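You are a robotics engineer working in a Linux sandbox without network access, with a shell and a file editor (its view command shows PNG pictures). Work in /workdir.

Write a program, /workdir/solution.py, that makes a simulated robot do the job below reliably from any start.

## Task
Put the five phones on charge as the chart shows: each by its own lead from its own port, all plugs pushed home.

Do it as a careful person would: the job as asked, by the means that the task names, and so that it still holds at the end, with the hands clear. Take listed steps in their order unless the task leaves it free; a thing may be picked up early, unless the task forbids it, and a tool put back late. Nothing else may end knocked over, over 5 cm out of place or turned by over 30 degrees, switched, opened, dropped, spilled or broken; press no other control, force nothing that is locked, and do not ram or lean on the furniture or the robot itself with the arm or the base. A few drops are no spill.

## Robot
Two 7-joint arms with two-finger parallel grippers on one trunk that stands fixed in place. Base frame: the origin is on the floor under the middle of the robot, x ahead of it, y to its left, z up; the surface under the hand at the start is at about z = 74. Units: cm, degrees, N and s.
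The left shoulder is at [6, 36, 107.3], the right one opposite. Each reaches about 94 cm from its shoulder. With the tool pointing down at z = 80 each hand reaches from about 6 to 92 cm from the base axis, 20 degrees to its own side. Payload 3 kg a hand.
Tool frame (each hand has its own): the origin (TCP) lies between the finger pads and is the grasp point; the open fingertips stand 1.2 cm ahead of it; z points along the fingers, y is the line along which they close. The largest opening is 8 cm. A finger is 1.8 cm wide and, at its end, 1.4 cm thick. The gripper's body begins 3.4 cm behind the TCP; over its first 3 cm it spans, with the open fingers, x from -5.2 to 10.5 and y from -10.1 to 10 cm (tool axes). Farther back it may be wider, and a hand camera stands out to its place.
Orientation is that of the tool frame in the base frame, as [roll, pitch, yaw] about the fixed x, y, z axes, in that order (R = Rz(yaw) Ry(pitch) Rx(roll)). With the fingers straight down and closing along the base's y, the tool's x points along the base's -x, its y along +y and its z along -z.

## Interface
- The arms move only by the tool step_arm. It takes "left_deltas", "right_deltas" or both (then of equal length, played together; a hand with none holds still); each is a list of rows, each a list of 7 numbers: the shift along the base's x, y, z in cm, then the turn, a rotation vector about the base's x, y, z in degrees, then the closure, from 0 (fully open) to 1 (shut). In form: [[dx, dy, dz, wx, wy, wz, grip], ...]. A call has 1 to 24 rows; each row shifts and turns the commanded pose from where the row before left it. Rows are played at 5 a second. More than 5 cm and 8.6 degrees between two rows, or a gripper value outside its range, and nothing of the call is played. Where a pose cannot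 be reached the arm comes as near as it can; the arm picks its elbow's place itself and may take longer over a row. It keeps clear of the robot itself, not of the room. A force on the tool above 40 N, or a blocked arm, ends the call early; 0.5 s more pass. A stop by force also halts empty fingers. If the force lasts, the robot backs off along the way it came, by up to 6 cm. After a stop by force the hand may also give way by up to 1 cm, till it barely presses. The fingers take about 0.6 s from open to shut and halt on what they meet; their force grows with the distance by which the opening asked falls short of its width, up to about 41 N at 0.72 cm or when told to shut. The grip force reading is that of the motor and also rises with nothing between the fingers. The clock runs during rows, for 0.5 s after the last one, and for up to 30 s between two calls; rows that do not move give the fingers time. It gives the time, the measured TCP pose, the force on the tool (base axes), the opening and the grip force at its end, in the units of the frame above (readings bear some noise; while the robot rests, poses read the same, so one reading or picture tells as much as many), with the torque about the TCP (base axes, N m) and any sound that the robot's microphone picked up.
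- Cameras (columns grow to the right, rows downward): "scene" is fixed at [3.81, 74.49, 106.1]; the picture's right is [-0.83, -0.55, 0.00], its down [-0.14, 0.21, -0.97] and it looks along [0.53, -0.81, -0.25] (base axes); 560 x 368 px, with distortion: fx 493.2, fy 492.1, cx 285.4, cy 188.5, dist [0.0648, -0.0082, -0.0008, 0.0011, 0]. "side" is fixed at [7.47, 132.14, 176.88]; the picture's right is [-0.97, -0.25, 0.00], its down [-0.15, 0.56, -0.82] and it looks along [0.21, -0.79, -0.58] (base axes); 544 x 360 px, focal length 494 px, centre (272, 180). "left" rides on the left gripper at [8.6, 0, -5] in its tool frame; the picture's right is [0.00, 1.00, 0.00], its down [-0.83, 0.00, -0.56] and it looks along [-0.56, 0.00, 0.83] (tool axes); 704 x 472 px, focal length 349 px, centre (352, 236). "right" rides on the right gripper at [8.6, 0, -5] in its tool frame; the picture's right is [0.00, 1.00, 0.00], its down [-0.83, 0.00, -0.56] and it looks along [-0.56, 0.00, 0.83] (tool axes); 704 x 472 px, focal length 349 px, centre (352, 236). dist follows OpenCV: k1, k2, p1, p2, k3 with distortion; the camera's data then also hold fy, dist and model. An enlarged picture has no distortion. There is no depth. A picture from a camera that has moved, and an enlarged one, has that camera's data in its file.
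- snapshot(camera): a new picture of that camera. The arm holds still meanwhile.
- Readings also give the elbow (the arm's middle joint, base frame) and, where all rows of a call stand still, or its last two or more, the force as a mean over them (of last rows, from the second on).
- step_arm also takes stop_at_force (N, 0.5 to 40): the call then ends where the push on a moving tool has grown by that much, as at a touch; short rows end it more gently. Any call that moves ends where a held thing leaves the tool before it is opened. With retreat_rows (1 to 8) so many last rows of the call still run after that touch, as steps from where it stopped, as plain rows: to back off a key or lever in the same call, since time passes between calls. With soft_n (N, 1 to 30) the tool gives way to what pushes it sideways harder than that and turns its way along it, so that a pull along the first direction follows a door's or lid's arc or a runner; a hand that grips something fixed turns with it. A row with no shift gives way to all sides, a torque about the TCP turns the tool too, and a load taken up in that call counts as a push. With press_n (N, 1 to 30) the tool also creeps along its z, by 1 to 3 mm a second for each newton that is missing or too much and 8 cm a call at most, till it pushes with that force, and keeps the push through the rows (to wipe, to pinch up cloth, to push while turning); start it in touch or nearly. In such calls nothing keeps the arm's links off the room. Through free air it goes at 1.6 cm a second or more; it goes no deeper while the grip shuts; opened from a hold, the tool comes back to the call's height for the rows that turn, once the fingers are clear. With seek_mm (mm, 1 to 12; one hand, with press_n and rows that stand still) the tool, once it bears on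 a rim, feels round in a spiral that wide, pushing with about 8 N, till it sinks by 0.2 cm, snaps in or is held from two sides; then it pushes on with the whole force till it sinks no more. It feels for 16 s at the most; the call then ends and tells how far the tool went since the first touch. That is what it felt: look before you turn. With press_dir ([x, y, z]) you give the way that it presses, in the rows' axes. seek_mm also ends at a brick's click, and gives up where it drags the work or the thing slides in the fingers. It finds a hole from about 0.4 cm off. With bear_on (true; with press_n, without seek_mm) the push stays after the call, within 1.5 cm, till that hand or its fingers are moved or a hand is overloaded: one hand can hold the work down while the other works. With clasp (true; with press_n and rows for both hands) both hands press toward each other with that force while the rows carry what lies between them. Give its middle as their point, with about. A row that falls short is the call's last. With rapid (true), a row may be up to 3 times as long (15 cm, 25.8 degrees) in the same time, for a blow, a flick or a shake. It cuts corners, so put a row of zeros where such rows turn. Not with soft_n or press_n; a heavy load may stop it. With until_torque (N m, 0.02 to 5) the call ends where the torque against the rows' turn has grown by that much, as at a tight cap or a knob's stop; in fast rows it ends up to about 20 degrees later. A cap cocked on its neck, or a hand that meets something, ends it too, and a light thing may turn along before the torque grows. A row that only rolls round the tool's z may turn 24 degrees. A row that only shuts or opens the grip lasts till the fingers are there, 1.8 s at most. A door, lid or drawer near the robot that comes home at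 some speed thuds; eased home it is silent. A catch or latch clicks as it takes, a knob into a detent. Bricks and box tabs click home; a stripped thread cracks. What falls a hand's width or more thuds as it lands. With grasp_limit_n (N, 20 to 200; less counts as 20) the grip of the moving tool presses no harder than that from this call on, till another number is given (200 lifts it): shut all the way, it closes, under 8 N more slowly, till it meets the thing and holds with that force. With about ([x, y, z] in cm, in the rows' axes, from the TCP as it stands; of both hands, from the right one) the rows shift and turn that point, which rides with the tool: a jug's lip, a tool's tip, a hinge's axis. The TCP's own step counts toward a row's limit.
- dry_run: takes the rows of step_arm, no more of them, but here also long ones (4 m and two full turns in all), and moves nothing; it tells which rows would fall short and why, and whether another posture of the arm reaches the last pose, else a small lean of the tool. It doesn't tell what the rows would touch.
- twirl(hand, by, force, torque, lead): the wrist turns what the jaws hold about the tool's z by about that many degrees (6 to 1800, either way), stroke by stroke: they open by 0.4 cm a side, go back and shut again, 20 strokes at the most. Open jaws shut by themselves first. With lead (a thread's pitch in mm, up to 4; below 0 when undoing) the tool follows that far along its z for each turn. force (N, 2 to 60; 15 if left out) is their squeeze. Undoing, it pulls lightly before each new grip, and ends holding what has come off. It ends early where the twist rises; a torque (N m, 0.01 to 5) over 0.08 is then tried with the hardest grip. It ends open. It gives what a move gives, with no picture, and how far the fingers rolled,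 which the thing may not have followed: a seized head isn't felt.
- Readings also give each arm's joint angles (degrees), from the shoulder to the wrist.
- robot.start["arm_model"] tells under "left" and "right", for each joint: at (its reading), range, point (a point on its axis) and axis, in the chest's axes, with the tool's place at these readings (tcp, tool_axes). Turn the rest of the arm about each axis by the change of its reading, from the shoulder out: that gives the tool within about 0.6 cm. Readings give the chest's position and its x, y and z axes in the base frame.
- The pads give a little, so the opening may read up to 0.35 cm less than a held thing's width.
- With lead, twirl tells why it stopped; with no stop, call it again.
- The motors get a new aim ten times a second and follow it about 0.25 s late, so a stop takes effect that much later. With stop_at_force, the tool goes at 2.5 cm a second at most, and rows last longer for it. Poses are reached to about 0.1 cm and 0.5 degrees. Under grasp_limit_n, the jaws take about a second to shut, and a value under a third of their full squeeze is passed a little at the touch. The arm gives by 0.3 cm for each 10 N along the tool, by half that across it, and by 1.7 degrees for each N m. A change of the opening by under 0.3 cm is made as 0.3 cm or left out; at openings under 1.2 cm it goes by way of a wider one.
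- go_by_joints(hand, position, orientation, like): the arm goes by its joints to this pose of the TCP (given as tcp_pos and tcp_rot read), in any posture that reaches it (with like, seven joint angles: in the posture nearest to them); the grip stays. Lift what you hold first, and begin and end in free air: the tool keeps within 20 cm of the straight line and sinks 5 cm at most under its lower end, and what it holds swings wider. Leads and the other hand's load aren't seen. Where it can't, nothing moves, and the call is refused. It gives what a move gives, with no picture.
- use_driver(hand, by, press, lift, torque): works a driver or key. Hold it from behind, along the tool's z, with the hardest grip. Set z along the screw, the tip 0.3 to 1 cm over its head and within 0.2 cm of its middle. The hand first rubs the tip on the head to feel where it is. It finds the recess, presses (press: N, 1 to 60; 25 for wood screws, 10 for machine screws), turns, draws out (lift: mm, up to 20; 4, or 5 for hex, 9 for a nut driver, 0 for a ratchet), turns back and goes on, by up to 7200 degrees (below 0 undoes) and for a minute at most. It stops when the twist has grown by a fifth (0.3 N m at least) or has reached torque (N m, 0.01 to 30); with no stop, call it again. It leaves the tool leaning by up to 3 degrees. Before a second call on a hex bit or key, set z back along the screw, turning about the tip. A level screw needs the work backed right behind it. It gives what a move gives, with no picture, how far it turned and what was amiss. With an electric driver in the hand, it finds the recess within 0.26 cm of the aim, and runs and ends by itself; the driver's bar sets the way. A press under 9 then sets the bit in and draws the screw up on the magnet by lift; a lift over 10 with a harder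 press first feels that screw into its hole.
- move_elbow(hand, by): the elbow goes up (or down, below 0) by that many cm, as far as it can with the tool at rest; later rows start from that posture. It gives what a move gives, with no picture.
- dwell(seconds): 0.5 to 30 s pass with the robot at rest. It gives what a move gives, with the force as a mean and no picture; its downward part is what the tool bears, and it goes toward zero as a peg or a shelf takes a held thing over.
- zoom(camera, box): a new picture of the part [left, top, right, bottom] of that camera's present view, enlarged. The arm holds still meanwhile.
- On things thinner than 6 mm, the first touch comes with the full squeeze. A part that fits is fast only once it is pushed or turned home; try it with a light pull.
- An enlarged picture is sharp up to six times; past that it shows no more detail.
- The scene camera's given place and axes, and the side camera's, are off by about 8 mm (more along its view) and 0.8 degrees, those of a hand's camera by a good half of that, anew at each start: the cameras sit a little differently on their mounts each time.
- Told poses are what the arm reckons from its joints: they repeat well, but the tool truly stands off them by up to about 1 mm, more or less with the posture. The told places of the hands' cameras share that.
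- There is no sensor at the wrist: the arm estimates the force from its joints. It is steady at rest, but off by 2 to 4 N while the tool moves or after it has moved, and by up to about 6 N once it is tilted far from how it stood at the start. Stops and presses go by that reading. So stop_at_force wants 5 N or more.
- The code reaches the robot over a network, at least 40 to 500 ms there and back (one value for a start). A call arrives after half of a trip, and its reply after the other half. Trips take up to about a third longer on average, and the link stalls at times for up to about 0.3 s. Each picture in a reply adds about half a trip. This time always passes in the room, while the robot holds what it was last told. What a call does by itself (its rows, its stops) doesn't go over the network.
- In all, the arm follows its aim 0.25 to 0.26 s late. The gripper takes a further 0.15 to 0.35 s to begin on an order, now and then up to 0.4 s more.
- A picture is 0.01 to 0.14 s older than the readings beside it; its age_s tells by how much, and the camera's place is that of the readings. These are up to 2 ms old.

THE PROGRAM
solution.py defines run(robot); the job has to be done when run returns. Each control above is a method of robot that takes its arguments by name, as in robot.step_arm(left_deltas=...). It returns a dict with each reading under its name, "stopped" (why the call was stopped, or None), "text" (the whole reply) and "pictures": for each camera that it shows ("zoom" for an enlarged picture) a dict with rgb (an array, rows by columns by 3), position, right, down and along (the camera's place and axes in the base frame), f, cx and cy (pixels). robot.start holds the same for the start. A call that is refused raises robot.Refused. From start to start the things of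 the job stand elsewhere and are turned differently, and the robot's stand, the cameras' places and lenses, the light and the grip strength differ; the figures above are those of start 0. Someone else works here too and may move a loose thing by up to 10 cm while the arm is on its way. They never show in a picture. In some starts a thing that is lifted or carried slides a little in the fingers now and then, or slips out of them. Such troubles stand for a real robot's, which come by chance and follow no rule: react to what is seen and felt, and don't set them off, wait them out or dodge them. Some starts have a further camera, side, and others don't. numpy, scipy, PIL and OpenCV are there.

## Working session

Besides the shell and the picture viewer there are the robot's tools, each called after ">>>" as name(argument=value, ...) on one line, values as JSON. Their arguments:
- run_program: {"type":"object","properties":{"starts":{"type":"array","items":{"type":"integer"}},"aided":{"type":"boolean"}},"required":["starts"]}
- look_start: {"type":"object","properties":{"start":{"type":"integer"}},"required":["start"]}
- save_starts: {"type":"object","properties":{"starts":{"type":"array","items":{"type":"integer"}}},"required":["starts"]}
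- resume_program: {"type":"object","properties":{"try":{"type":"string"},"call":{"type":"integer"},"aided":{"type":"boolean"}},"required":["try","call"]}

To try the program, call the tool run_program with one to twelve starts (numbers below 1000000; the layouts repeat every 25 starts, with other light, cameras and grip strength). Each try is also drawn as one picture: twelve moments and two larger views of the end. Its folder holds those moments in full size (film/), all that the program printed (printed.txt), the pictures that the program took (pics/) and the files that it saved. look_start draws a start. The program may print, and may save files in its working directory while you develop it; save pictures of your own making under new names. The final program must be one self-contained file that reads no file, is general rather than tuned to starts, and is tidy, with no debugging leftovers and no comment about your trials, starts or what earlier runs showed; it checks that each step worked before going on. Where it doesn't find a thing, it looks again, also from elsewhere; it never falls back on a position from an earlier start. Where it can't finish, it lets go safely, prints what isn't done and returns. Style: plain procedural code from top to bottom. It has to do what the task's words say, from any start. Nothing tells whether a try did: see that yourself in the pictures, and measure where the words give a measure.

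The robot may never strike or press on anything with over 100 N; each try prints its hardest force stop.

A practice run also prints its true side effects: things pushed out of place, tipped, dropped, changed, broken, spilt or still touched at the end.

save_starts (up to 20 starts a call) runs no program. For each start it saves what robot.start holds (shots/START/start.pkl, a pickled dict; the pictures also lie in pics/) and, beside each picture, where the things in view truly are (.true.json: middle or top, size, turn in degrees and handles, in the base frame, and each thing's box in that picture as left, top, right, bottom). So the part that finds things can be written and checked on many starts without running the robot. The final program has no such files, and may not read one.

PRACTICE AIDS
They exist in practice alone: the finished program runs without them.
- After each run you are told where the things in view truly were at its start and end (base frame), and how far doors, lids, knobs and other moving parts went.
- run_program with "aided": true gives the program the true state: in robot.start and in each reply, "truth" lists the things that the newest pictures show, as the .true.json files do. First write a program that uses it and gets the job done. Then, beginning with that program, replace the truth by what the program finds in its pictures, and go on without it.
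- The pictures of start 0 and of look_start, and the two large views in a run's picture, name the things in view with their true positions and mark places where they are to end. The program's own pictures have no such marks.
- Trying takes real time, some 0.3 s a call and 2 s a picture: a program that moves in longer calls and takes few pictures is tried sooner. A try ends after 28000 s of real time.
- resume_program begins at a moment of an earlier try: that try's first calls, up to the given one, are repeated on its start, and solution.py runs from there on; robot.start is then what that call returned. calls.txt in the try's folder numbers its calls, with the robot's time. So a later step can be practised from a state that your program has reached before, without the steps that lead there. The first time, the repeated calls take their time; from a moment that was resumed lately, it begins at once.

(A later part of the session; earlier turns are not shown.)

View /workdir/view/a.png

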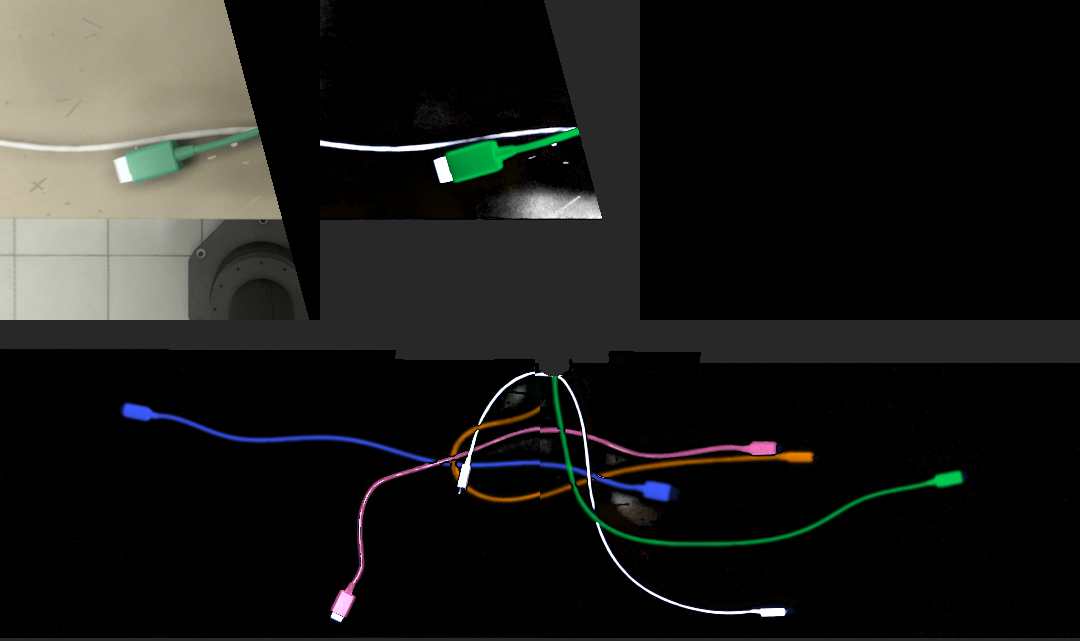

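```bash
cd /workdir && python3 - <<'EOF'
from ed import sub
sub('src/d_leads.py','''    tone, burnt = tones(rgb, table_rgb), np.nan_to_num(rgb) > BURNT_OUT
''','''    tone, burnt = tones(rgb, table_rgb), np.nan_to_num(rgb) > BURNT_OUT
    red_burnt, all_burnt = burnt[..., 0] & ~burnt[..., 1], burnt[..., 0] & burnt[..., 1]
''')
sub('src/d_leads.py','* (burnt[..., 0] & ~burnt[..., 1]))','* red_burnt)')
sub('src/d_leads.py','ramp(tint, 0.24, 0.16)), burnt[..., 1])','ramp(tint, 0.24, 0.16)), all_burnt)')
EOF
sed -n 1,140p runs/045_start12503/log.txt | cut -c1-220
cat > sb.py <<'EOF'
from cl import *
d=sys.argv[1]; ims=[]
for n in map(int,sys.argv[2:]):
    job=getjob(d,n); pics=[getpic(d,n-1),getpic(d,n)]
    pts=grid_points(np.arange(job.front+3,job.front-36,-0.13),np.arange(job.middle+48,job.middle-48,-0.13),74.4)
    a,b=(np.nan_to_num(sample(p['rgb'],project(p,pts))) for p in pics)
    im=np.ascontiguousarray(np.where(pts[...,1:2]>job.middle,a,b).astype(np.uint8)); cv2.putText(im,str(n),(5,25),0,0.8,(255,0,0),2); ims.append(im)
while len(ims)%2: ims.append(ims[0]*0)
Image.fromarray(np.vstack([np.hstack(ims[k:k+2]) for k in range(0,len(ims),2)])).save('view/a.png')
EOF
python3 sb.py runs/045_start12503 28 117 135 153 194 230
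```

```text
[24 28] survey None {'left': array([0.14, 0.1 , 0.14, 0.  ]), 'right': array([-0.79,  0.47, -1.14, -0.  ])} [('blue', 'teal'), ('pink', 'yellow'), ('white', 'red'), ('orange', 'grey'), ('green', 'purple')]
[24 28]   front 56.50799928634366 2.945792859374663 27.500000000000405
[24 28]    {'red': ((56.49), (33.24)), 'teal': ((56.53), (24.86)), 'yellow': ((56.35), (-9.89)), 'grey': ((67.12), (-27.35)), 'purple': ((56.51), (-18.39))} [56.38 14.68 56.38  0.28]
[28 32] overview seated 0 b(-14,-15,-85,1.6) w(-22,-15,-99,1.4) p(-6,-29,-96,1.4) w(-12,37,79,1.2) g(-25,20,92,1.6) g(-23,-32,-87,1.4) o(-6,30,87,1.6) b(-15,36,102,1.4) o(-7,-22,-90,1.4) p(-1,23,82,1.6) | 
[28 32] PUSHBACK grey 8.5
[37 48] overview seated 0 b(-14,-15,-86,1.6) w(-22,-15,-101,1.4) p(-6,-29,-97,1.4) g(-25,20,93,1.6) o(-6,30,86,1.6) w(-12,37,79,1.2) g(-23,-32,-88,1.4) b(-15,36,104,1.4) o(-7,-22,-90,1.4) p(-1,23,82,1.6) | 
[37 48] DRAG pink flat [-0.95 23.44  0.6 ]
[37 48]    rough ('left', 'hook', array([-1.71,  7.55,  0.  ]), 16.0)
[41 57]    hold ('left', 'hook', array([-1.62,  7.36,  0.  ]), 16.2)
[44 65]    lower [-1.62  7.36  1.3   0.   22.    0.  ] left 0.16 
[51 80] overview seated 0 b(-14,-15,-85,1.6) w(-22,-15,-100,1.4) w(-12,37,79,1.2) g(-23,-32,-87,1.4) g(-25,20,92,1.6) p(-2,29,49,1.8) p(-6,-21,-90,1.4) o(-7,-22,-90,1.4) o(-6,30,68,1.6) b(-15,36,104,1.4) | 
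[51 80] DRAG pink flat [-2.08 29.3   0.6 ]
[51 80]    rough ('left', 'hook', array([-3.84, 25.03,  0.  ]), 5.5)
[55 88]    hold ('left', 'hook', array([-3.84, 24.65,  0.  ]), 5.8)
[59 95]    lower [-3.84 24.65  1.3   0.   22.    0.  ] left 0.16 
[60 95]       touch stopped in row 6 (left hand): the force 
[65 103] overview seated 0 b(-14,-15,-85,1.6) w(-22,-15,-100,1.4) p(-4,30,55,1.6) g(-25,20,92,1.6) w(-12,37,79,1.2) g(-23,-32,-87,1.4) p(-6,-21,-90,1.4) o(-6,30,68,1.6) o(-7,-22,-90,1.4) b(-15,36,104,1.4) | 
[65 103] DRAG pink flat [-3.86 30.05  0.6 ]
[65 103]    rough ('left', 'hook', array([-4.53, 26.47,  0.  ]), 4.3)
[69 112]    hold ('left', 'hook', array([-4.55, 26.05,  0.  ]), 4.7)
[73 119]    lower [-4.55 26.05  1.3   0.   22.    0.  ] left 0.17 
[79 129] overview seated 0 b(-14,-15,-85,1.6) w(-22,-15,-101,1.4) p(-9,31,77,1.8) w(-12,37,77,1.2) g(-26,20,94,1.6) g(-23,-32,-88,1.4) o(-11,30,90,1.6) p(-6,-21,-90,1.4) o(-7,-22,-90,1.4) b(-15,36,104,1.4) | 
[79 129] TURN ('green', 'flat') right try 1 True
[87 144]    lower [-25.28  19.62   1.3   93.     0.     0.  ] left -0.04 
[88 146]    width 1.51
[89 146]    fit [ 0.26 -0.04 -0.66  0.    0.  ] [(([ 0.4 ,  0.01, -0.69]), 0)]
[89 146]    held (array([ 0.32, -0.04, -0.74,  0.  ]), -0.08) 40.4
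[94 154]    fit [ 0.33 -0.03 -0.7   0.5   0.  ] [(([ 0.35,  0.09, -0.7 ]), 0)]
[94 154]    socket [-0.02 -0.08] 3.6
[94 154]    aim [-0.07  0.08  0.03 -0.14]
[96 160]    push 20 True [ 0.97 -0.01  0.03] 1.51
[103 169] overview seated 1 b(-14,-15,-85,1.6) w(-22,-15,-100,1.4) p(-9,31,77,1.6) w(-12,37,78,1.2) g(-22,-35,-76,1.4) o(-11,30,90,1.6) p(-6,-21,-90,1.4) o(-7,-22,-90,1.4) b(-15,36,102,1.4) | 
[103 169] DRAG orange flat [-11.16  29.95   0.6 ]
[103 169]    rough ('left', 'hook', array([-8.79, 21.71,  0.  ]), 8.3)
[107 178]    hold ('left', 'hook', array([-8.74, 22.25,  0.  ]), 7.7)
[111 185]    lower [-8.74 22.25  1.3   0.   22.    0.  ] left 0.17 
[112 185]       touch stopped in row 13 (left hand): the force
[117 198] overview seated 1 b(-14,-15,-84,1.6) w(-22,-15,-100,1.4) p(-11,31,65,1.6) g(-22,-35,-76,1.4) w(-12,37,71,1.2) p(-6,-20,-86,1.4) o(-13,30,74,1.6) o(-7,-22,-90,1.4) b(-15,37,96,1.4) | 
[117 198] DRAG orange flat [-12.81  29.66   0.6 ]
[117 198]    rough ('left', 'pinch', array([-13.95,  26.69,  76.62]), 3.2)
[121 207]    hold ('left', 'pinch', array([-13.73,  26.21,  79.94]), 3.6)
[125 214]    lower [-13.73  26.21   1.05  79.94   0.     0.  ] left 0.20 
[127 220]    width 0.75
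[127 220]    place [-21.51  25.5    0.6 ]
[135 236] overview seated 1 b(-14,-19,-73,1.6) w(-22,-19,-96,1.4) o(-21,26,73,1.6) g(-22,-35,-76,1.4) p(-6,-21,-84,1.4) b(-21,32,80,1.4) p(-19,26,49,1.6) w(-19,32,63,1.0) o(-7,-23,-86,1.4) | oF1.5
[135 236] DRAG orange flat [-21.34  25.56   0.6 ]
[135 236]    rough ('left', 'pinch', array([-22.47,  22.32,  79.31]), 3.4)
[139 246]    hold ('left', 'pinch', array([-22.25,  22.23,  80.79]), 3.5)
[143 253]    lower [-22.25  22.23   1.05  80.79   0.     0.  ] left 0.19 
[145 260]    width 0.61
[145 260]    place [-14.51  18.     0.6 ]
[153 276] overview seated 1 b(-12,-23,-51,1.8) w(-22,-26,-90,1.4) p(-13,19,39,1.8) b(-19,26,108,1.4) g(-22,-35,-74,1.4) o(-5,-27,-100,1.4) p(-4,-25,-95,1.4) w(-17,26,100,1.2) o(-15,19,64,1.6) | oF1.5
[153 276] DRAG pink oval [ -3.66 -25.15   0.6 ]
[153 276]    rough ('right', 'hook', array([ -1.71, -22.14,   0.  ]), 3.0)
[157 286]    hold ('right', 'hook', array([ -1.63, -22.23,   0.  ]), 3.0)
[161 295]    lower [ -1.63 -22.23   1.3    0.    22.     0.  ] left 0.15 
[167 305] overview seated 1 b(-12,-23,-51,1.6) w(-22,-26,-90,1.4) o(-15,19,66,1.6) p(-13,19,37,1.8) b(-19,26,107,1.4) g(-22,-35,-74,1.4) o(-8,-30,-85,1.4) w(-17,26,97,1.2) p(-7,-26,-94,1.4) | oF1.2
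[167 305] PUSHBACK grey 8.5
[171 314]       STOPPED stopped in row 10 (right hand): the force on the tool passed its limit at 40 N (the readin ['work', 'push_phone_back'] [2.0, 0.9, -1.1] [-0.8, -0.7, 0.5]
[176 322] overview seated 1 b(-12,-23,-51,1.8) w(-22,-26,-90,1.4) p(-13,19,37,1.8) b(-19,26,107,1.4) o(-15,19,66,1.6) g(-22,-35,-74,1.4) o(-8,-30,-85,1.4) w(-17,26,97,1.2) p(-7,-27,-94,1.4) | oF1.2
[176 322] DRAG orange flat [-15.33  18.87   0.6 ]
[176 322]    rough ('left', 'pinch', array([-17.16,  15.65,  70.25]), 3.7)
[180 331]    hold ('left', 'pinch', array([-16.97,  15.06,  73.41]), 4.1)
[184 338]    lower [-16.97  15.06   1.05  73.41   0.     0.  ] left 0.17 
[186 345]    width 0.58
[186 345]    place [-23.51  17.     0.6 ]
[194 361] overview seated 1 b(-11,-24,-44,1.8) o(-23,17,64,1.6) w(-21,-28,-80,1.4) b(-22,23,68,1.4) g(-22,-35,-70,1.4) o(-8,-30,-76,1.4) w(-20,23,53,1.2) p(-21,17,33,1.6) p(-7,-27,-86,1.4) | oF1.6
[194 361] DRAG orange flat [-23.43  16.87   0.6 ]
[194 361]    rough ('left', 'pinch', array([-25.1 ,  14.04,  68.45]), 3.2)
[198 370]    hold ('left', 'pinch', array([-24.86,  13.72,  71.81]), 3.5)
[202 378]    lower [-24.86  13.72   1.05  71.81   0.     0.  ] left 0.20 
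[204 385]    width 0.61
[204 385]    place [-12.51  17.5    0.6 ]
[212 403] overview seated 1 b(-11,-25,-47,1.6) w(-22,-27,-82,1.6) p(-10,18,41,1.8) b(-16,24,110,1.4) g(-22,-36,-68,1.4) w(-15,25,101,1.2) o(-7,-32,-73,1.4) p(-6,-29,-70,1.4) o(-13,18,66,1.8) | oF1.4
[212 403] DRAG pink flat [-10.25  18.24   0.6 ]
[212 403]    rough ('left', 'pinch', array([-14.32,  14.92,  62.98]), 5.0)
[216 412]    hold ('left', 'pinch', array([-14.  ,  15.13,  66.86]), 4.6)
[220 419]    lower [-14.    15.13   1.05  66.86   0.     0.  ] left 0.16 
[222 426]    width 0.61
[222 426]    place [-22.51  17.     0.6 ]
[230 443] overview seated 1 b(-11,-25,-50,1.8) w(-22,-28,-83,1.6) o(-25,17,77,1.4) b(-24,23,76,1.4) g(-22,-36,-66,1.4) o(-7,-31,-67,1.4) w(-22,22,60,1.2) p(-6,-28,-65,1.4) p(-23,18,48,1.6) | oF1.6
[230 443] DRAG orange flat [-24.75  17.14   0.6 ]
[230 443]    rough ('left', 'pinch', array([-25.74,  14.23,  82.44]), 3.0)
[234 452]    hold ('left', 'pinch', array([-25.52,  13.86,  84.89]), 3.4)
[238 461]    lower [-25.52  13.86   1.05  84.89   0.     0.  ] left 0.21 
[240 464]    width 0.55
[240 464]    place [-13.01  17.5    0.6 ]
[248 482] overview seated 1 b(-10,-27,-51,1.6) w(-22,-28,-88,1.4) b(-18,23,127,1.4) o(-14,18,87,1.6) g(-22,-36,-65,1.4) o(-6,-32,-61,1.4) w(-16,24,114,1.2) p(-5,-31,-61,1.4) p(-12,19,63,1.6) | oF1.6
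[248 482] DRAG orange flat [-13.55  17.75   0.6 ]
[248 482]    rough ('left', 'pinch', array([-14.1 ,  11.54,  86.84]), 6.2)
[252 491]    hold ('left', 'pinch', array([-13.85,  11.53,  88.57]), 6.2)
[256 498]    lower [-13.85  11.53   1.05  88.57   0.     0.  ] left 0.18 
[258 505]    width 0.61
[258 505]    place [-24.01  16.     0.6 ]
[266 526] overview seated 1 b(-11,-28,-59,1.6) w(-22,-31,-85,1.6) b(-24,21,81,1.4) o(-24,16,67,1.6) g(-22,-36,-64,1.4) p(-21,16,39,1.6) o(-6,-31,-65,1.2) w(-22,21,64,1.2) p(-5,-30,-62,1.2) | oF1.2
[266 526] DRAG pink flat [-21.26  15.64   0.6 ]
[266 526]    rough ('left', 'pinch', array([-24.92,   3.43, -69.82]), 12.7)
[270 535]    hold ('left', 'pinch', array([-23.67,  -0.52, -64.66]), 16.3)
[274 541]    lower [-23.67  -0.52   1.05 -64.66   0.     0.  ] left 0.52 
[280 548] overview seated 1 b(-11,-28,-61,1.6) w(-22,-31,-85,1.6) b(-24,21,82,1.4) o(-23,16,68,1.6) g(-22,-36,-66,1.4) p(-21,16,41,1.6) o(-6,-32,-63,1.2) w(-22,21,63,1.2) p(-5,-30,-63,1.2) | oF1.2
[280 548] DRAG pink flat [-21.25  15.74   0.6 ]
[280 548]    rough ('left', 'pinch', array([-24.59,   2.19, -74.34]), 13.9)
[284 557]    hold ('left', 'pinch', array([-23.79,  -0.23, -64.61]), 16.1)
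[288 563]    lower [-23.79  -0.23   1.05 -64.61   0.     0.  ] left 0.45 
[294 572] overview seated 1 b(-11,-28,-59,1.6) w(-22,-31,-86,1.6) b(-24,21,82,1.4) o(-23,16,68,1.6) g(-22,-36,-66,1.4) p(-21,16,42,1.6) o(-6,-31,-65,1.2) p(-5,-30,-61,1.4) w(-22,21,66,1.2) | oF1.2
[294 572] DRAG pink flat [-21.25  15.74   0.6 ]
[294 572]    rough ('left', 'pinch', array([-24.55,   1.98, -71.47]), 14.1)
[298 580]    hold ('left', 'pinch', array([-21.2 ,  -5.6 , -47.02]), 20.7)
[302 587]    lower [-21.2   -5.6    1.05 -47.02   0.     0.  ] left 0.52 
[308 594] overview seated 1 b(-11,-28,-60,1.6) w(-22,-31,-86,1.6) b(-24,21,82,1.4) o(-23,16,69,1.6) g(-22,-36,-66,1.4) p(-21,16,41,1.6) o(-6,-31,-65,1.2) w(-22,21,65,1.2) p(-5,-30,-62,1.2) | oF1.2
[308 594] DRAG orange flat [-23.47  15.67   0.6 ]
[308 594]    rough ('left', 'pinch', array([-25.24,   8.95, -87.  ]), 6.8)
[312 603]    hold ('left', 'pinch', array([-25.08,   9.2 , -88.76]), 6.6)
[316 609]    lower [-25.08   9.2    1.05 -88.76   0.     0.  ] left 0.19 
[318 610]       STOPPED stopped in row 1 (left hand): the force on the tool passed its limit at 40 N (the readings ['drag_cable', 'set_opening'] [0.5, 2.0, 0.3] [0.5, -1.4, 0.8]
[318 611]    width 1.62
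[324 618] overview seated 1 b(-11,-28,-61,1.6) w(-22,-31,-86,1.6) b(-24,21,83,1.4) g(-22,-36,-64,1.4) o(-24,16,69,1.6) p(-21,16,42,1.6) o(-6,-32,-63,1.2) p(-5,-30,-63,1.2) w(-22,21,68,1.2) | 
[324 618] DRAG pink flat [-21.25  15.84   0.6 ]
[324 618]    rough ('right', 'pinch', array([-17.72,  -8.17, -48.52]), 24.2)
[328 628]    hold ('right', 'pinch', array([-17.31,  -8.76, -49.5 ]), 24.8)
[332 634]    lower [-17.31  -8.76   1.05 -49.5    0.     0.  ] left 0.19 
[334 637]    width 0.52
[334 637]    place [-12.51  17.5    0.6 ]
[341 649] overview seated 1 b(-11,-28,-59,1.6) o(-24,13,90,1.8) w(-22,-31,-87,1.6) b(-24,21,87,1.4) g(-22,-36,-66,1.4) p(-21,14,63,1.6) o(-4,-34,-71,1.4) p(-3,-32,-67,1.4) w(-22,21,71,1.2) b(-25,6,107,0.8) | 
[341 649] DRAG orange flat [-23.56  13.15   0.6 ]
[341 649]    rough ('left', 'pinch', array([-24.28,   9.75, -89.13]), 3.4)
[345 658]    hold ('left', 'pinch', array([-24.24,   9.43, -86.23]), 3.7)
[349 665]    lower [-24.24   9.43   1.05 -86.23   0.     0.  ] left 0.19 
[351 672]    width 0.67
[351 672]    place [-12.51  17.     0.6 ]
[359 690] overview seated 1 b(-11,-27,-73,1.8) w(-22,-26,-99,1.4) p(-11,18,61,1.8) o(-14,17,90,1.6) b(-23,20,163,1.4) g(-22,-36,-66,1.4) w(-22,22,154,1.2) o(-4,-34,-69,1.2) p(-3,-32,-72,1.2) | 
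[359 690] DRAG pink flat [-11.24  18.04   0.6 ]
[359 690]    rough ('left', 'pinch', array([-12.76,   7.62, -87.43]), 10.5)
[363 699]    hold ('left', 'pinch', array([-12.83,  10.24, -78.79]), 7.9)
[367 705]    lower [-12.83  10.24   1.05 -78.79   0.     0.  ] left 0.18 
[369 712]    width 0.7
[369 712]    place [-21.01  12.     0.6 ]
[377 729] overview seated 1 b(-10,-31,-73,1.8) o(-24,10,80,1.6) b(-25,18,86,1.4) p(-20,9,32,1.8) w(-22,-34,-95,1.4) g(-23,-37,-69,1.4) o(-3,-37,-69,1.4) w(-23,18,71,1.2) p(-3,-35,121,1.4) | 
[377 729] TURN ('blue', 'flat') right try 1 True
[385 744]    lower [-10.52 -31.16   1.3  -74.     0.     0.  ] left -0.06 
```

View /workdir/view/a.png

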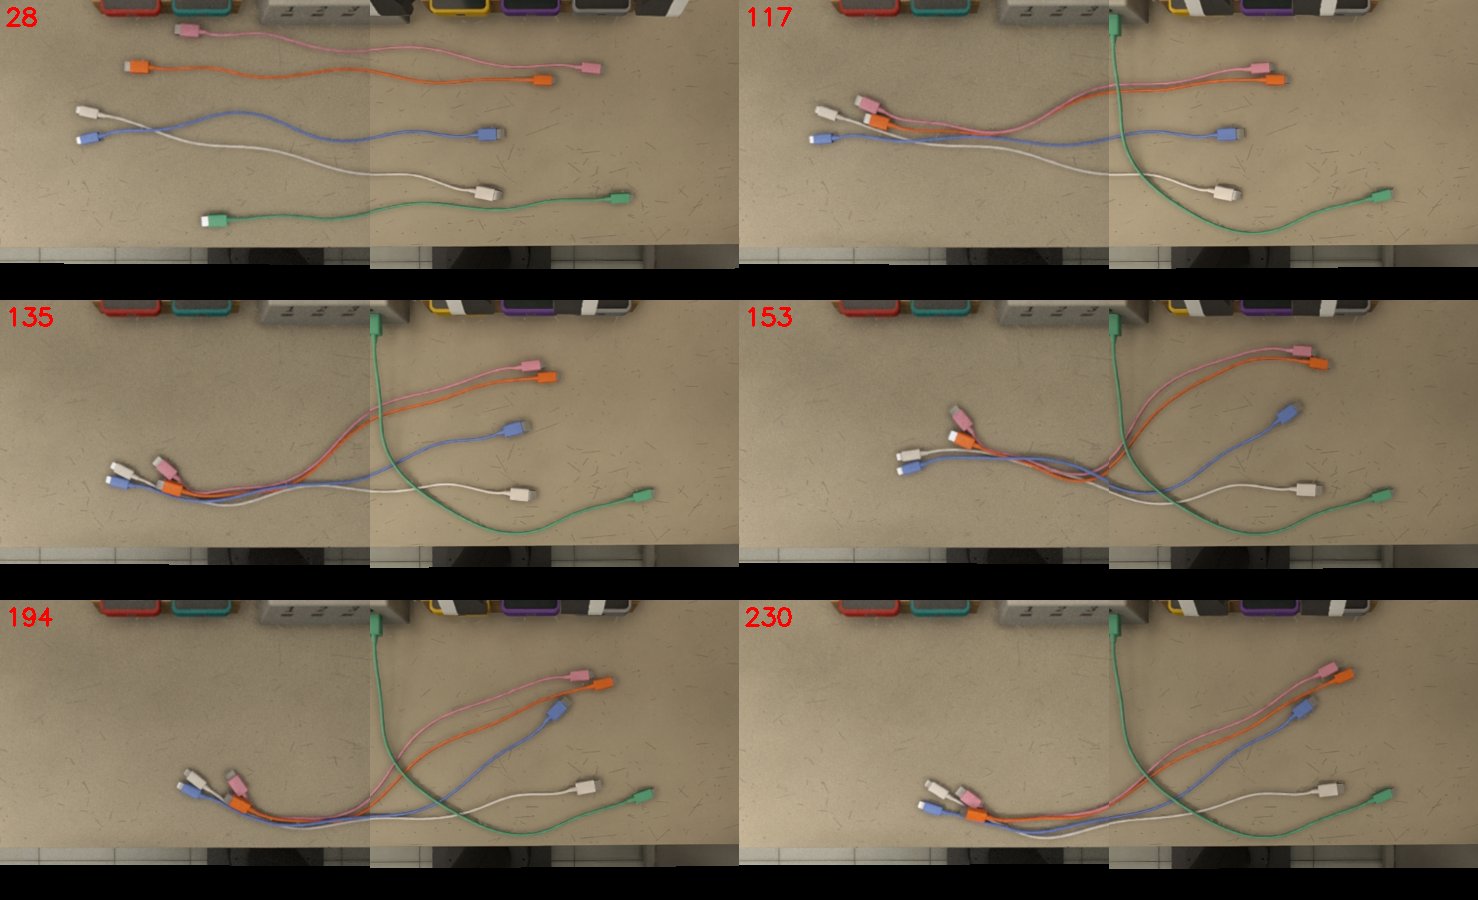

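```bash
cd /workdir && cat > e47.py <<'EOF'
from ed import sub, subfn
sub('src/a_head.py','GRIP_BACK = 0.2\n','GRIP_BACK = 0.2\nGRIPS = (-GRIP_BACK, 0.7, 1.5)\n')
subfn('src/f_handle.py','plug_hold','''
def plug_hold(job, view, plug, hand, grips=GRIPS):
    """Hand pose and opening with which to take a plug by its sides, or None if something is in the way. Where another
    lead lies beside the plug, the fingertips stay above it. A grip toward the nose only serves to move the plug."""
    if foreign(view, plug.lead, laid_out(plug.place, plug.yaw, np.linspace(-1.1, 1.1, 23), [-0.15, 0, 0.15])) > 0.08:
        return None
    others = [other for other in view.plugs if np.linalg.norm(other.place - plug.place) > 0.8]
    for ahead, yaw in product(grips, (plug.yaw, wrap(plug.yaw + 180))):
        place = plug.place + ahead * heading(plug.yaw)
        swept = laid_out(place, plug.yaw, np.linspace(-1, 1, 11), np.linspace(-1, 1, 21) * (plug.width / 2 + 0.8))
        lowest = OVER_CABLES if foreign(view, plug.lead, swept) > 0.008 else TABLE
        for spare, roll in ((1.0, 0), (0.6, 0), (0.6, 5), (0.6, -5)):
            pose, opening = pose_at(place, yaw, 0, roll), plug.width + spare
            low = TABLE + TIP + 0.1 + (opening / 2 + FINGER[0][1]) * np.sin(np.radians(abs(roll)))
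            pose[2] = max(low, lowest)
            if (within_reach(job, hand, pose) and clearance(job, pose, opening) > 0.2
                    and not touches_plugs(others, pose, opening)):
                return SimpleNamespace(pose=pose, opening=opening, spare=low + 0.45 - pose[2], forward=yaw == plug.yaw,
                                       seats=yaw == plug.yaw and ahead < 0)
    return None
''')
sub('src/a_head.py','from collections import Counter\n','from collections import Counter\nfrom itertools import product\n')
sub('src/f_handle.py','if seat and hold.forward and within_reach','if seat and hold.seats and within_reach')
subfn('src/g_run.py','able_hands','''
def able_hands(job, view, end, plugs, grips=GRIPS):
    """The hands that can take an end's plug as it lies, the best first."""
    if end not in plugs or end == job.hemmed_in:
        return []
    socket = pose_at(job.sockets[end])
    holds = {hand: plug_hold(job, view, plugs[end], hand, grips) for hand in hands_for(plugs[end].place, socket)}
    return sorted((hand for hand in holds if holds[hand]),
                  key=lambda hand: (not holds[hand].seats, not within_reach(job, hand, socket)))
''')
sub('src/g_run.py','if tucked_in(job, view, end, plugs) and not able_hands(job, view, end, plugs):','if tucked_in(job, view, end, plugs) and not able_hands(job, view, end, plugs, GRIPS[:1]):')
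EOF
python3 e47.py && cat > ah.py <<'EOF'
from cl import *
d=sys.argv[1]
for n in map(int,sys.argv[2:]):
    job=getjob(d,n); pics=[getpic(d,n-1),getpic(d,n)]
    view=top_view(job,pics,[job.edge,job.middle-54],[job.front+3,job.middle+54],0.1); view.plugs=find_plugs(view)
    plugs=loose_plugs(job,view); job.hemmed_in=None
    out=[]
    for e,p in plugs.items():
        hs=[plug_hold(job,view,p,h) for h in able_hands(job,view,e,plugs)]
        out.append(f"{e[0][0]}{e[1][0].upper()}:"+(f"{(hs[0].pose[:3]-p.place)@heading(p.yaw):.1f}{'H' if hs[0].pose[2]>75.6 else ''}" if hs else '-'))
    print(n,choose_end(job,view,plugs),' '.join(out))
EOF
python3 ah.py runs/045_start12503 37 51 65 79 103 117 135 153 176 194 212 230 248 266
```

```text
37 (('pink', 'flat'), False) bF:-0.2 bO:0.7H pO:-0.2 pF:- wF:-0.2 wO:0.7 oF:-0.2 oO:-0.2 gF:-0.2 gO:-0.2
51 (('pink', 'flat'), False) bF:-0.2 bO:0.7H pF:- pO:- wF:-0.2 wO:-0.2 oO:- oF:1.5H gO:-0.2 gF:-0.2
65 (('pink', 'flat'), False) bF:-0.2 bO:0.7H pF:- pO:- wF:-0.2 wO:-0.2 oF:- oO:- gF:-0.2 gO:-0.2
79 (('green', 'flat'), True) bF:-0.2 bO:0.7H pF:- pO:- wF:-0.2 wO:-0.2 oF:- oO:- gF:-0.2 gO:-0.2
103 (('orange', 'flat'), True) bF:-0.2 bO:0.7H pF:- pO:- wF:-0.2 wO:0.7 oF:- oO:- gO:-0.2
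117 (('orange', 'flat'), True) bF:-0.2 bO:-0.2 pF:1.5H pO:- wF:-0.2 wO:0.7 oF:- oO:1.5 gO:-0.2
135 (('orange', 'flat'), True) bF:-0.2 bO:- pO:- pF:1.5H wF:-0.2 wO:- oF:- oO:1.5 gO:-0.2
153 (('pink', 'oval'), False) bF:-0.2 bO:- pF:1.5 pO:- wF:-0.2 wO:- oO:1.5 oF:- gO:-0.2
176 (('orange', 'flat'), True) bF:-0.2 bO:- pF:1.5 pO:-0.2H wF:-0.2 wO:- oF:- oO:0.7 gO:-0.2
194 (('orange', 'flat'), True) bF:-0.2H bO:- pF:1.5 pO:-0.2H wF:-0.2 wO:- oF:- oO:0.7 gO:-0.2
212 (('pink', 'flat'), False) bF:-0.2H bO:- pF:1.5H pO:- wF:-0.2 wO:- oO:- oF:- gO:-0.2
230 (('orange', 'flat'), True) bF:-0.2H bO:- pO:- pF:- wF:-0.2 wO:- oF:- oO:1.5 gO:-0.2
248 (('orange', 'flat'), True) bF:-0.2H bO:- pO:- pF:1.5 wF:-0.2 wO:- oF:- oO:- gO:-0.2
266 (('pink', 'flat'), True) bF:-0.2 bO:- pF:1.5 pO:- wF:-0.2 wO:- oF:- oO:- gO:-0.2
```

```bash
cd /workdir && python3 build.py dev
```

```text
1598 lines
```

>>> run_program(starts=[12421,12503,12710,12215,13400,13401,13417,13418], aided=true)

```text
start 12421: the program ran to its end; ended at 720 s after 460 calls; force stops 0; side effects: none; picture: runs/046_start12421/film.png
truly, at the start (base frame, cm): blue charging lead middle [61.9, 7.4, 74.3]; blue flat plug middle [57.6, -18.5, 74.5], turned 168.0 degrees; blue oval plug middle [65.4, 33.4, 74.4], turned -7.0 degrees; pink charging lead middle [69.5, -12.0, 74.2]; pink flat plug middle [68.5, 14.3, 74.4], turned 2.0 degrees; pink oval plug middle [70.5, -38.1, 74.4], turned -178.0 degrees; white charging lead middle [46.3, -3.5, 74.2]; white flat plug middle [45.2, -29.7, 74.4], turned 178.0 degrees; white oval plug middle [47.5, 22.7, 74.4], turned -3.0 degrees; orange charging lead middle [58.6, -7.0, 74.2]; orange flat plug middle [57.3, 19.2, 74.4], turned 4.0 degrees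; orange oval plug middle [60.4, -33.2, 74.4], turned -177.0 degrees; green charging lead middle [52.2, -20.3, 74.3]; green flat plug middle [45.6, 5.1, 74.5], turned 16.0 degrees; green oval plug middle [58.2, -45.8, 74.4], turned -167.0 degrees; teal cased phone middle [78.8, 14.9, 77.2], turned -90.0 degrees
truly, at the end (base frame, cm): blue charging lead middle [58.7, 6.8, 75.3]; blue flat plug middle [70.3, 4.7, 77.2], turned -90.0 degrees; blue oval plug middle [70.2, 14.9, 77.2], turned -90.0 degrees; pink charging lead middle [57.8, -11.7, 75.3]; pink flat plug middle [70.3, 1.1, 77.2], turned -90.0 degrees; pink oval plug middle [70.2, -19.9, 77.2], turned -90.0 degrees; white charging lead middle [57.9, 9.7, 75.3]; white flat plug middle [70.3, -2.5, 77.2], turned -90.0 degrees; white oval plug middle [70.2, 23.3, 77.2], turned -90.0 degrees; orange charging lead middle [62.1, -16.4, 75.8]; orange flat plug middle [70.3, -6.1, 77.2], turned -90.0 degrees; orange oval plug middle [70.2, -36.6, 77.2], turned -91.0 degrees; green charging lead middle [60.2, -14.5, 75.2]; green flat plug middle [70.3, -9.7, 77.2], turned -90.0 degrees; green oval plug middle [70.2, -28.2, 77.2], turned -90.0 degrees
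seated 10 turns 13 t 719.6 real 690 pressed {('white', 'oval'): 1, ('blue', 'flat'): 1} gaps [-0.02 -0.01 -0.02 -0.02 -0.03 -0.03 -0.02 -0.02  0.04  0.01]

start 12503: the program ran to its end; ended at 587 s after 365 calls; force stops 0; side effects: none; picture: runs/046_start12503/film.png
truly, at the start (base frame, cm): blue charging lead middle [42.9, 13.5, 74.3]; blue flat plug middle [42.2, -12.5, 74.4], turned -178.0 degrees; blue oval plug middle [41.9, 39.2, 74.4], turned 11.0 degrees; pink charging lead middle [53.1, 0.3, 74.2]; pink flat plug middle [55.7, 26.4, 74.4], turned -5.0 degrees; pink oval plug middle [50.7, -25.8, 74.4], turned 175.0 degrees; white charging lead middle [39.5, 13.7, 74.2]; white flat plug middle [34.6, -12.2, 74.4], turned 169.0 degrees; white oval plug middle [45.1, 39.3, 74.4], turned -13.0 degrees; orange charging lead middle [50.0, 6.6, 74.2]; orange flat plug middle [51.0, 32.9, 74.4], turned -2.0 degrees; orange oval plug middle [49.1, -19.5, 74.4], turned 178.0 degrees; green charging lead middle [32.4, -3.3, 74.2]; green flat plug middle [31.2, 22.9, 74.4], turned 3.0 degrees; green oval plug middle [33.8, -29.5, 74.4], turned -177.0 degrees; purple cased phone middle [63.8, -18.3, 77.2], turned -90.0 degrees
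truly, at the end (base frame, cm): blue charging lead middle [43.4, 17.4, 75.3]; blue flat plug middle [55.3, 14.7, 77.2], turned -90.0 degrees; blue oval plug middle [55.2, 24.9, 77.2], turned -90.0 degrees; pink charging lead middle [42.7, 2.0, 75.1]; pink flat plug middle [55.3, 11.1, 77.2], turned -90.0 degrees; pink oval plug middle [55.2, -9.9, 77.2], turned -90.0 degrees; white charging lead middle [43.3, 18.4, 75.5]; white flat plug middle [55.3, 7.5, 77.2], turned -90.0 degrees; white oval plug middle [55.2, 33.3, 77.2], turned -90.0 degrees; orange charging lead middle [44.6, -9.4, 75.1]; orange flat plug middle [55.3, 3.9, 77.2], turned -90.0 degrees; orange oval plug middle [55.2, -26.7, 77.2], turned -90.0 degrees; green charging lead middle [44.7, -3.3, 75.8]; green flat plug middle [55.3, 0.3, 77.2], turned -90.0 degrees; green oval plug middle [55.2, -18.2, 77.2], turned -90.0 degrees
seated 10 turns 13 t 587.0 real 605 pressed {} gaps [ 0.   -0.05 -0.04  0.02  0.01  0.01  0.03  0.02  0.03  0.03]

start 12710: the program ran to its end; ended at 592 s after 366 calls; force stops 0; side effects: none; picture: runs/046_start12710/film.png
truly, at the start (base frame, cm): blue charging lead middle [50.6, 4.7, 74.2]; blue flat plug middle [54.9, -21.0, 74.4], turned -175.0 degrees; blue oval plug middle [46.4, 30.5, 74.4], turned 9.0 degrees; pink charging lead middle [59.8, 3.5, 74.2]; pink flat plug middle [57.5, 29.7, 74.4], turned 5.0 degrees; pink oval plug middle [62.2, -22.6, 74.4], turned -175.0 degrees; white charging lead middle [52.6, 13.0, 74.2]; white flat plug middle [56.5, -12.8, 74.4], turned -177.0 degrees; white oval plug middle [49.1, 38.9, 74.4], turned 9.0 degrees; orange charging lead middle [52.9, -6.0, 74.4]; orange flat plug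 middle [56.0, 19.8, 74.4], turned -9.0 degrees; orange oval plug middle [50.1, -31.9, 74.4], turned 175.0 degrees; green charging lead middle [36.5, -10.2, 74.2]; green flat plug middle [37.2, 16.1, 74.4], turned -1.0 degrees; green oval plug middle [36.1, -36.4, 74.4], turned 179.0 degrees; red cased phone middle [68.8, 28.3, 77.2], turned -90.0 degrees
truly, at the end (base frame, cm): blue charging lead middle [48.7, 9.8, 75.5]; blue flat plug middle [60.3, 9.7, 77.2], turned -90.0 degrees; blue oval plug middle [60.2, 19.9, 77.2], turned -90.0 degrees; pink charging lead middle [48.1, -2.4, 75.1]; pink flat plug middle [60.3, 6.1, 77.2], turned -90.0 degrees; pink oval plug middle [60.2, -14.9, 77.2], turned -90.0 degrees; white charging lead middle [48.7, 13.1, 75.2]; white flat plug middle [60.3, 2.5, 77.2], turned -90.0 degrees; white oval plug middle [60.2, 28.3, 77.2], turned -90.0 degrees; orange charging lead middle [50.8, -12.2, 75.9]; orange flat plug middle [60.3, -1.1, 77.2], turned -90.0 degrees; orange oval plug middle [60.2, -31.6, 77.2], turned -90.0 degrees; green charging lead middle [49.4, -10.8, 75.3]; green flat plug middle [60.3, -4.7, 77.2], turned -90.0 degrees; green oval plug middle [60.2, -23.4, 77.2], turned -90.0 degrees
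seated 10 turns 13 t 591.5 real 606 pressed {} gaps [0.01 0.01 0.   0.   0.   0.01 0.02 0.01 0.03 0.01]

start 12215: the program ran to its end; ended at 575 s after 385 calls; force stops 1, the hardest at 40 N; side effects: none; picture: runs/046_start12215/film.png
truly, at the start (base frame, cm): blue charging lead middle [50.5, -19.7, 74.2]; blue flat plug middle [51.9, -46.0, 74.4], turned -177.0 degrees; blue oval plug middle [49.1, 6.4, 74.4], turned 3.0 degrees; pink charging lead middle [40.8, -3.3, 74.2]; pink flat plug middle [39.4, 23.0, 74.4], turned 3.0 degrees; pink oval plug middle [43.6, -29.2, 74.4], turned -167.0 degrees; white charging lead middle [41.9, -16.3, 74.3]; white flat plug middle [40.7, -42.5, 74.4], turned -175.0 degrees; white oval plug middle [43.9, 9.8, 74.4], turned -4.0 degrees; orange charging lead middle [47.5, -5.1, 74.2]; orange flat plug middle [46.4, 21.1, 74.4], turned 3.0 degrees; orange oval plug middle [48.8, -31.3, 74.4], turned -177.0 degrees; green charging lead middle [32.4, -25.4, 74.2]; green flat plug middle [29.0, 0.6, 74.4], turned 8.0 degrees; green oval plug middle [36.0, -51.4, 74.4], turned -172.0 degrees; teal cased phone middle [58.8, 9.9, 77.2], turned -90.0 degrees
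truly, at the end (base frame, cm): blue charging lead middle [40.9, -2.6, 75.9]; blue flat plug middle [50.3, -0.3, 77.2], turned -90.0 degrees; blue oval plug middle [50.2, 9.9, 77.2], turned -90.0 degrees; pink charging lead middle [37.8, -12.9, 75.2]; pink flat plug middle [50.3, -3.9, 77.2], turned -90.0 degrees; pink oval plug middle [50.2, -24.9, 77.2], turned -90.0 degrees; white charging lead middle [40.8, 0.0, 75.6]; white flat plug middle [50.3, -7.5, 77.2], turned -90.0 degrees; white oval plug middle [50.2, 18.3, 77.2], turned -90.0 degrees; orange charging lead middle [40.8, -22.4, 75.4]; orange flat plug middle [50.3, -11.1, 77.2], turned -90.0 degrees; orange oval plug middle [50.2, -41.7, 77.2], turned -90.0 degrees; green charging lead middle [37.6, -22.2, 75.4]; green flat plug middle [50.3, -14.7, 77.2], turned -90.0 degrees; green oval plug middle [50.2, -33.3, 77.2], turned -90.0 degrees
seated 10 turns 14 t 575.4 real 642 pressed {} gaps [-0.01 -0.01 -0.01 -0.01 -0.02 -0.01 -0.01  0.05  0.02  0.  ]

start 13400: the program ran to its end; ended at 795 s after 449 calls; force stops 1, the hardest at 40 N; side effects: none; picture: runs/046_start13400/film.png
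truly, at the start (base frame, cm): blue charging lead middle [52.0, 7.6, 74.2]; blue flat plug middle [50.7, -18.7, 74.4], turned 177.0 degrees; blue oval plug middle [53.3, 33.7, 74.4], turned -3.0 degrees; pink charging lead middle [55.3, -6.3, 74.2]; pink flat plug middle [54.8, 20.0, 74.4], turned 1.0 degrees; pink oval plug middle [55.8, -32.5, 74.4], turned -179.0 degrees; white charging lead middle [33.7, -3.3, 74.2]; white flat plug middle [36.2, -29.5, 74.4], turned -175.0 degrees; white oval plug middle [31.3, 22.8, 74.4], turned 5.0 degrees; orange charging lead middle [41.0, -19.9, 74.2]; orange flat plug middle [39.2, 6.4, 74.4], turned 4.0 degrees; orange oval plug middle [42.9, -46.0, 74.4], turned -176.0 degrees; green charging lead middle [31.9, -17.9, 74.2]; green flat plug middle [29.9, 8.3, 74.4], turned 10.0 degrees; green oval plug middle [32.2, -44.1, 74.4], turned 180.0 degrees; grey cased phone middle [63.8, -36.7, 77.2], turned -90.0 degrees
truly, at the end (base frame, cm): blue charging lead middle [48.6, 7.1, 75.5]; blue flat plug middle [55.3, 4.7, 77.2], turned -90.0 degrees; blue oval plug middle [55.2, 14.9, 77.2], turned -90.0 degrees; pink charging lead middle [47.6, -8.0, 75.9]; pink flat plug middle [55.3, 1.1, 77.2], turned -90.0 degrees; pink oval plug middle [55.2, -19.9, 77.2], turned -90.0 degrees; white charging lead middle [43.3, 8.5, 75.3]; white flat plug middle [55.3, -2.5, 77.2], turned -90.0 degrees; white oval plug middle [54.9, 23.3, 77.2], turned -89.0 degrees; orange charging lead middle [45.2, -18.4, 75.1]; orange flat plug middle [55.3, -6.1, 77.2], turned -90.0 degrees; orange oval plug middle [55.2, -36.7, 77.2], turned -90.0 degrees; green charging lead middle [44.6, -14.0, 75.5]; green flat plug middle [55.3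, -9.7, 77.2], turned -90.0 degrees; green oval plug middle [55.2, -28.3, 77.2], turned -90.0 degrees
seated 10 turns 18 t 794.7 real 735 pressed {} gaps [ 0.01 -0.02 -0.02 -0.01 -0.02 -0.02  0.01  0.01  0.04  0.06]

start 13401: the program ran to its end; ended at 1165 s after 647 calls; force stops 2, the hardest at 40 N; side effects: none; picture: runs/046_start13401/film.png
truly, at the start (base frame, cm): blue charging lead middle [55.5, 9.1, 74.2]; blue flat plug middle [57.2, -17.1, 74.4], turned -177.0 degrees; blue oval plug middle [54.7, 35.3, 74.4], turned 3.0 degrees; pink charging lead middle [48.8, -3.6, 74.2]; pink flat plug middle [47.5, 22.6, 74.4], turned 3.0 degrees; pink oval plug middle [50.1, -29.8, 74.4], turned -177.0 degrees; white charging lead middle [33.7, 18.3, 74.2]; white flat plug middle [35.9, -7.9, 74.4], turned -174.0 degrees; white oval plug middle [31.9, 44.5, 74.4], turned 4.0 degrees; orange charging lead middle [42.3, 1.1, 74.2]; orange flat plug middle [41.6, 27.4, 74.4], turned 2.0 degrees; orange oval plug middle [43.1, -25.1, 74.4], turned -178.0 degrees; green charging lead middle [33.9, -4.3, 74.2]; green flat plug middle [33.0, 22.0, 74.4], turned 1.0 degrees; green oval plug middle [35.0, -30.5, 74.4], turned -178.0 degrees; teal cased phone middle [63.8, 24.9, 77.2], turned -90.0 degrees
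truly, at the end (base frame, cm): blue charging lead middle [46.3, 12.6, 76.3]; blue flat plug middle [55.3, 14.7, 77.2], turned -90.0 degrees; blue oval plug middle [55.2, 25.0, 77.2], turned 90.0 degrees; pink charging lead middle [42.9, -1.8, 75.2]; pink flat plug middle [55.3, 11.1, 77.2], turned -90.0 degrees; pink oval plug middle [55.2, -9.9, 77.2], turned -90.0 degrees; white charging lead middle [43.3, 18.7, 75.3]; white flat plug middle [55.3, 7.5, 77.2], turned -90.0 degrees; white oval plug middle [55.2, 33.3, 77.2], turned -90.0 degrees; orange charging lead middle [44.2, -9.4, 75.3]; orange flat plug middle [55.3, 3.9, 77.2], turned -90.0 degrees; orange oval plug middle [55.2, -26.6, 77.2], turned -90.0 degrees; green charging lead middle [44.5, -4.2, 75.6]; green flat plug middle [55.3, 0.3, 77.2], turned -90.0 degrees; green oval plug middle [55.2, -18.2, 77.2], turned -90.0 degrees
Not done: the oval plug of the blue lead does not show as home in its socket.
Not done: the oval plug of the white lead does not show as home in its socket.
seated 10 turns 22 t 1165.0 real 1086 pressed {('blue', 'oval'): 2, ('green', 'flat'): 1, ('white', 'oval'): 2} gaps [ 0.01  0.01  0.01 -0.07 -0.05  0.   -0.04 -0.04  0.49  0.49]

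start 13417: the program ran to its end; ended at 794 s after 499 calls; force stops 1, the hardest at 40 N; side effects: none; picture: runs/046_start13417/film.png
truly, at the start (base frame, cm): blue charging lead middle [47.5, 5.3, 74.2]; blue flat plug middle [50.6, -20.8, 74.4], turned -173.0 degrees; blue oval plug middle [44.4, 31.3, 74.4], turned 7.0 degrees; pink charging lead middle [40.3, 2.6, 74.2]; pink flat plug middle [36.9, 28.0, 74.4], turned 1.0 degrees; pink oval plug middle [43.5, -22.6, 74.4], turned 170.0 degrees; white charging lead middle [35.5, -12.8, 74.3]; white flat plug middle [40.3, -38.6, 74.4], turned -171.0 degrees; white oval plug middle [31.0, 12.9, 74.4], turned 8.0 degrees; orange charging lead middle [40.6, -0.6, 74.3]; orange flat plug middle [43.1, 25.5, 74.4], turned -2.0 degrees; orange oval plug middle [37.1, -26.4, 74.5], turned 172.0 degrees; green charging lead middle [33.0, -4.1, 74.2]; green flat plug middle [33.7, 22.1, 74.4], turned 1.0 degrees; green oval plug middle [32.1, -30.1, 74.4], turned 178.0 degrees; purple cased phone middle [58.8, -28.3, 77.2], turned -90.0 degrees
truly, at the end (base frame, cm): blue charging lead middle [43.5, 2.7, 75.6]; blue flat plug middle [50.3, 4.7, 77.2], turned -90.0 degrees; blue oval plug middle [50.2, 14.9, 77.2], turned 90.0 degrees; pink charging lead middle [37.9, -7.2, 75.1]; pink flat plug middle [50.3, 1.1, 77.2], turned -90.0 degrees; pink oval plug middle [50.2, -19.8, 77.2], turned -90.0 degrees; white charging lead middle [41.1, 4.9, 75.7]; white flat plug middle [50.3, -2.5, 77.2], turned -90.0 degrees; white oval plug middle [50.2, 23.3, 77.2], turned -90.0 degrees; orange charging lead middle [42.1, -16.5, 75.9]; orange flat plug middle [50.2, -6.1, 77.2],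 turned -90.0 degrees; orange oval plug middle [50.2, -36.6, 77.2], turned 89.0 degrees; green charging lead middle [38.4, -16.6, 75.2]; green flat plug middle [50.3, -9.7, 77.2], turned -90.0 degrees; green oval plug middle [50.2, -28.3, 77.2], turned -90.0 degrees
seated 10 turns 14 t 793.6 real 794 pressed {('blue', 'flat'): 2, ('white', 'flat'): 1} gaps [ 0.   -0.01  0.   -0.01  0.04 -0.02 -0.05 -0.04  0.04  0.03]

start 13418: the program ran to its end; ended at 1515 s after 877 calls; force stops 4, the hardest at 40 N; side effects: none; picture: runs/046_start13418/film.png
truly, at the start (base frame, cm): blue charging lead middle [62.8, 6.1, 74.3]; blue flat plug middle [68.4, -19.5, 74.4], turned -169.0 degrees; blue oval plug middle [57.9, 31.8, 74.4], turned 7.0 degrees; pink charging lead middle [63.1, -2.2, 74.4]; pink flat plug middle [67.0, 23.7, 74.7], turned -9.0 degrees; pink oval plug middle [59.7, -28.1, 74.4], turned 172.0 degrees; white charging lead middle [60.3, 9.6, 74.3]; white flat plug middle [57.1, -16.2, 74.4], turned 172.0 degrees; white oval plug middle [63.0, 35.4, 74.4], turned 3.0 degrees; orange charging lead middle [66.1, 7.0, 74.2]; orange flat plug middle [67.7, 33.0, 74.4], turned -3.0 degrees; orange oval plug middle [64.9, -18.9, 74.4], turned -176.0 degrees; green charging lead middle [51.0, -12.4, 74.2]; green flat plug middle [47.2, 13.6, 74.4], turned 9.0 degrees; green oval plug middle [55.0, -38.3, 74.4], turned -171.0 degrees; purple cased phone middle [78.8, -23.3, 77.2], turned -90.0 degrees
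truly, at the end (base frame, cm): blue charging lead middle [60.5, 10.0, 76.2]; blue flat plug middle [70.3, 9.7, 77.2], turned -90.0 degrees; blue oval plug middle [69.8, 19.9, 77.2], turned 90.0 degrees; pink charging lead middle [57.6, -3.7, 75.1]; pink flat plug middle [70.3, 6.1, 77.2], turned -90.0 degrees; pink oval plug middle [70.2, -14.9, 77.2], turned -90.0 degrees; white charging lead middle [60.8, 11.1, 75.9]; white flat plug middle [70.3, 2.5, 77.2], turned -90.0 degrees; white oval plug middle [70.2, 28.2, 77.2], turned -90.0 degrees; orange charging lead middle [56.4, -13.6, 75.4]; orange flat plug middle [70.3, -1.1, 77.2], turned -90.0 degrees; orange oval plug middle [62.4, -33.2, 74.7], turned -115.0 degrees; green charging lead middle [59.0, -10.0, 75.8]; green flat plug middle [70.3, -4.7, 77.1], turned -90.0 degrees; green oval plug middle [70.2, -23.3, 77.2], turned -90.0 degrees
Not done: the oval plug of the orange lead does not show as home in its socket.
seated 9 turns 30 t 1515.1 real 1573 pressed {('green', 'flat'): 1, ('orange', 'flat'): 1, ('pink', 'flat'): 1, ('white', 'flat'): 1} gaps [ 0.   -0.02  0.03  0.01  0.04  0.    0.    0.05  0.05]
```

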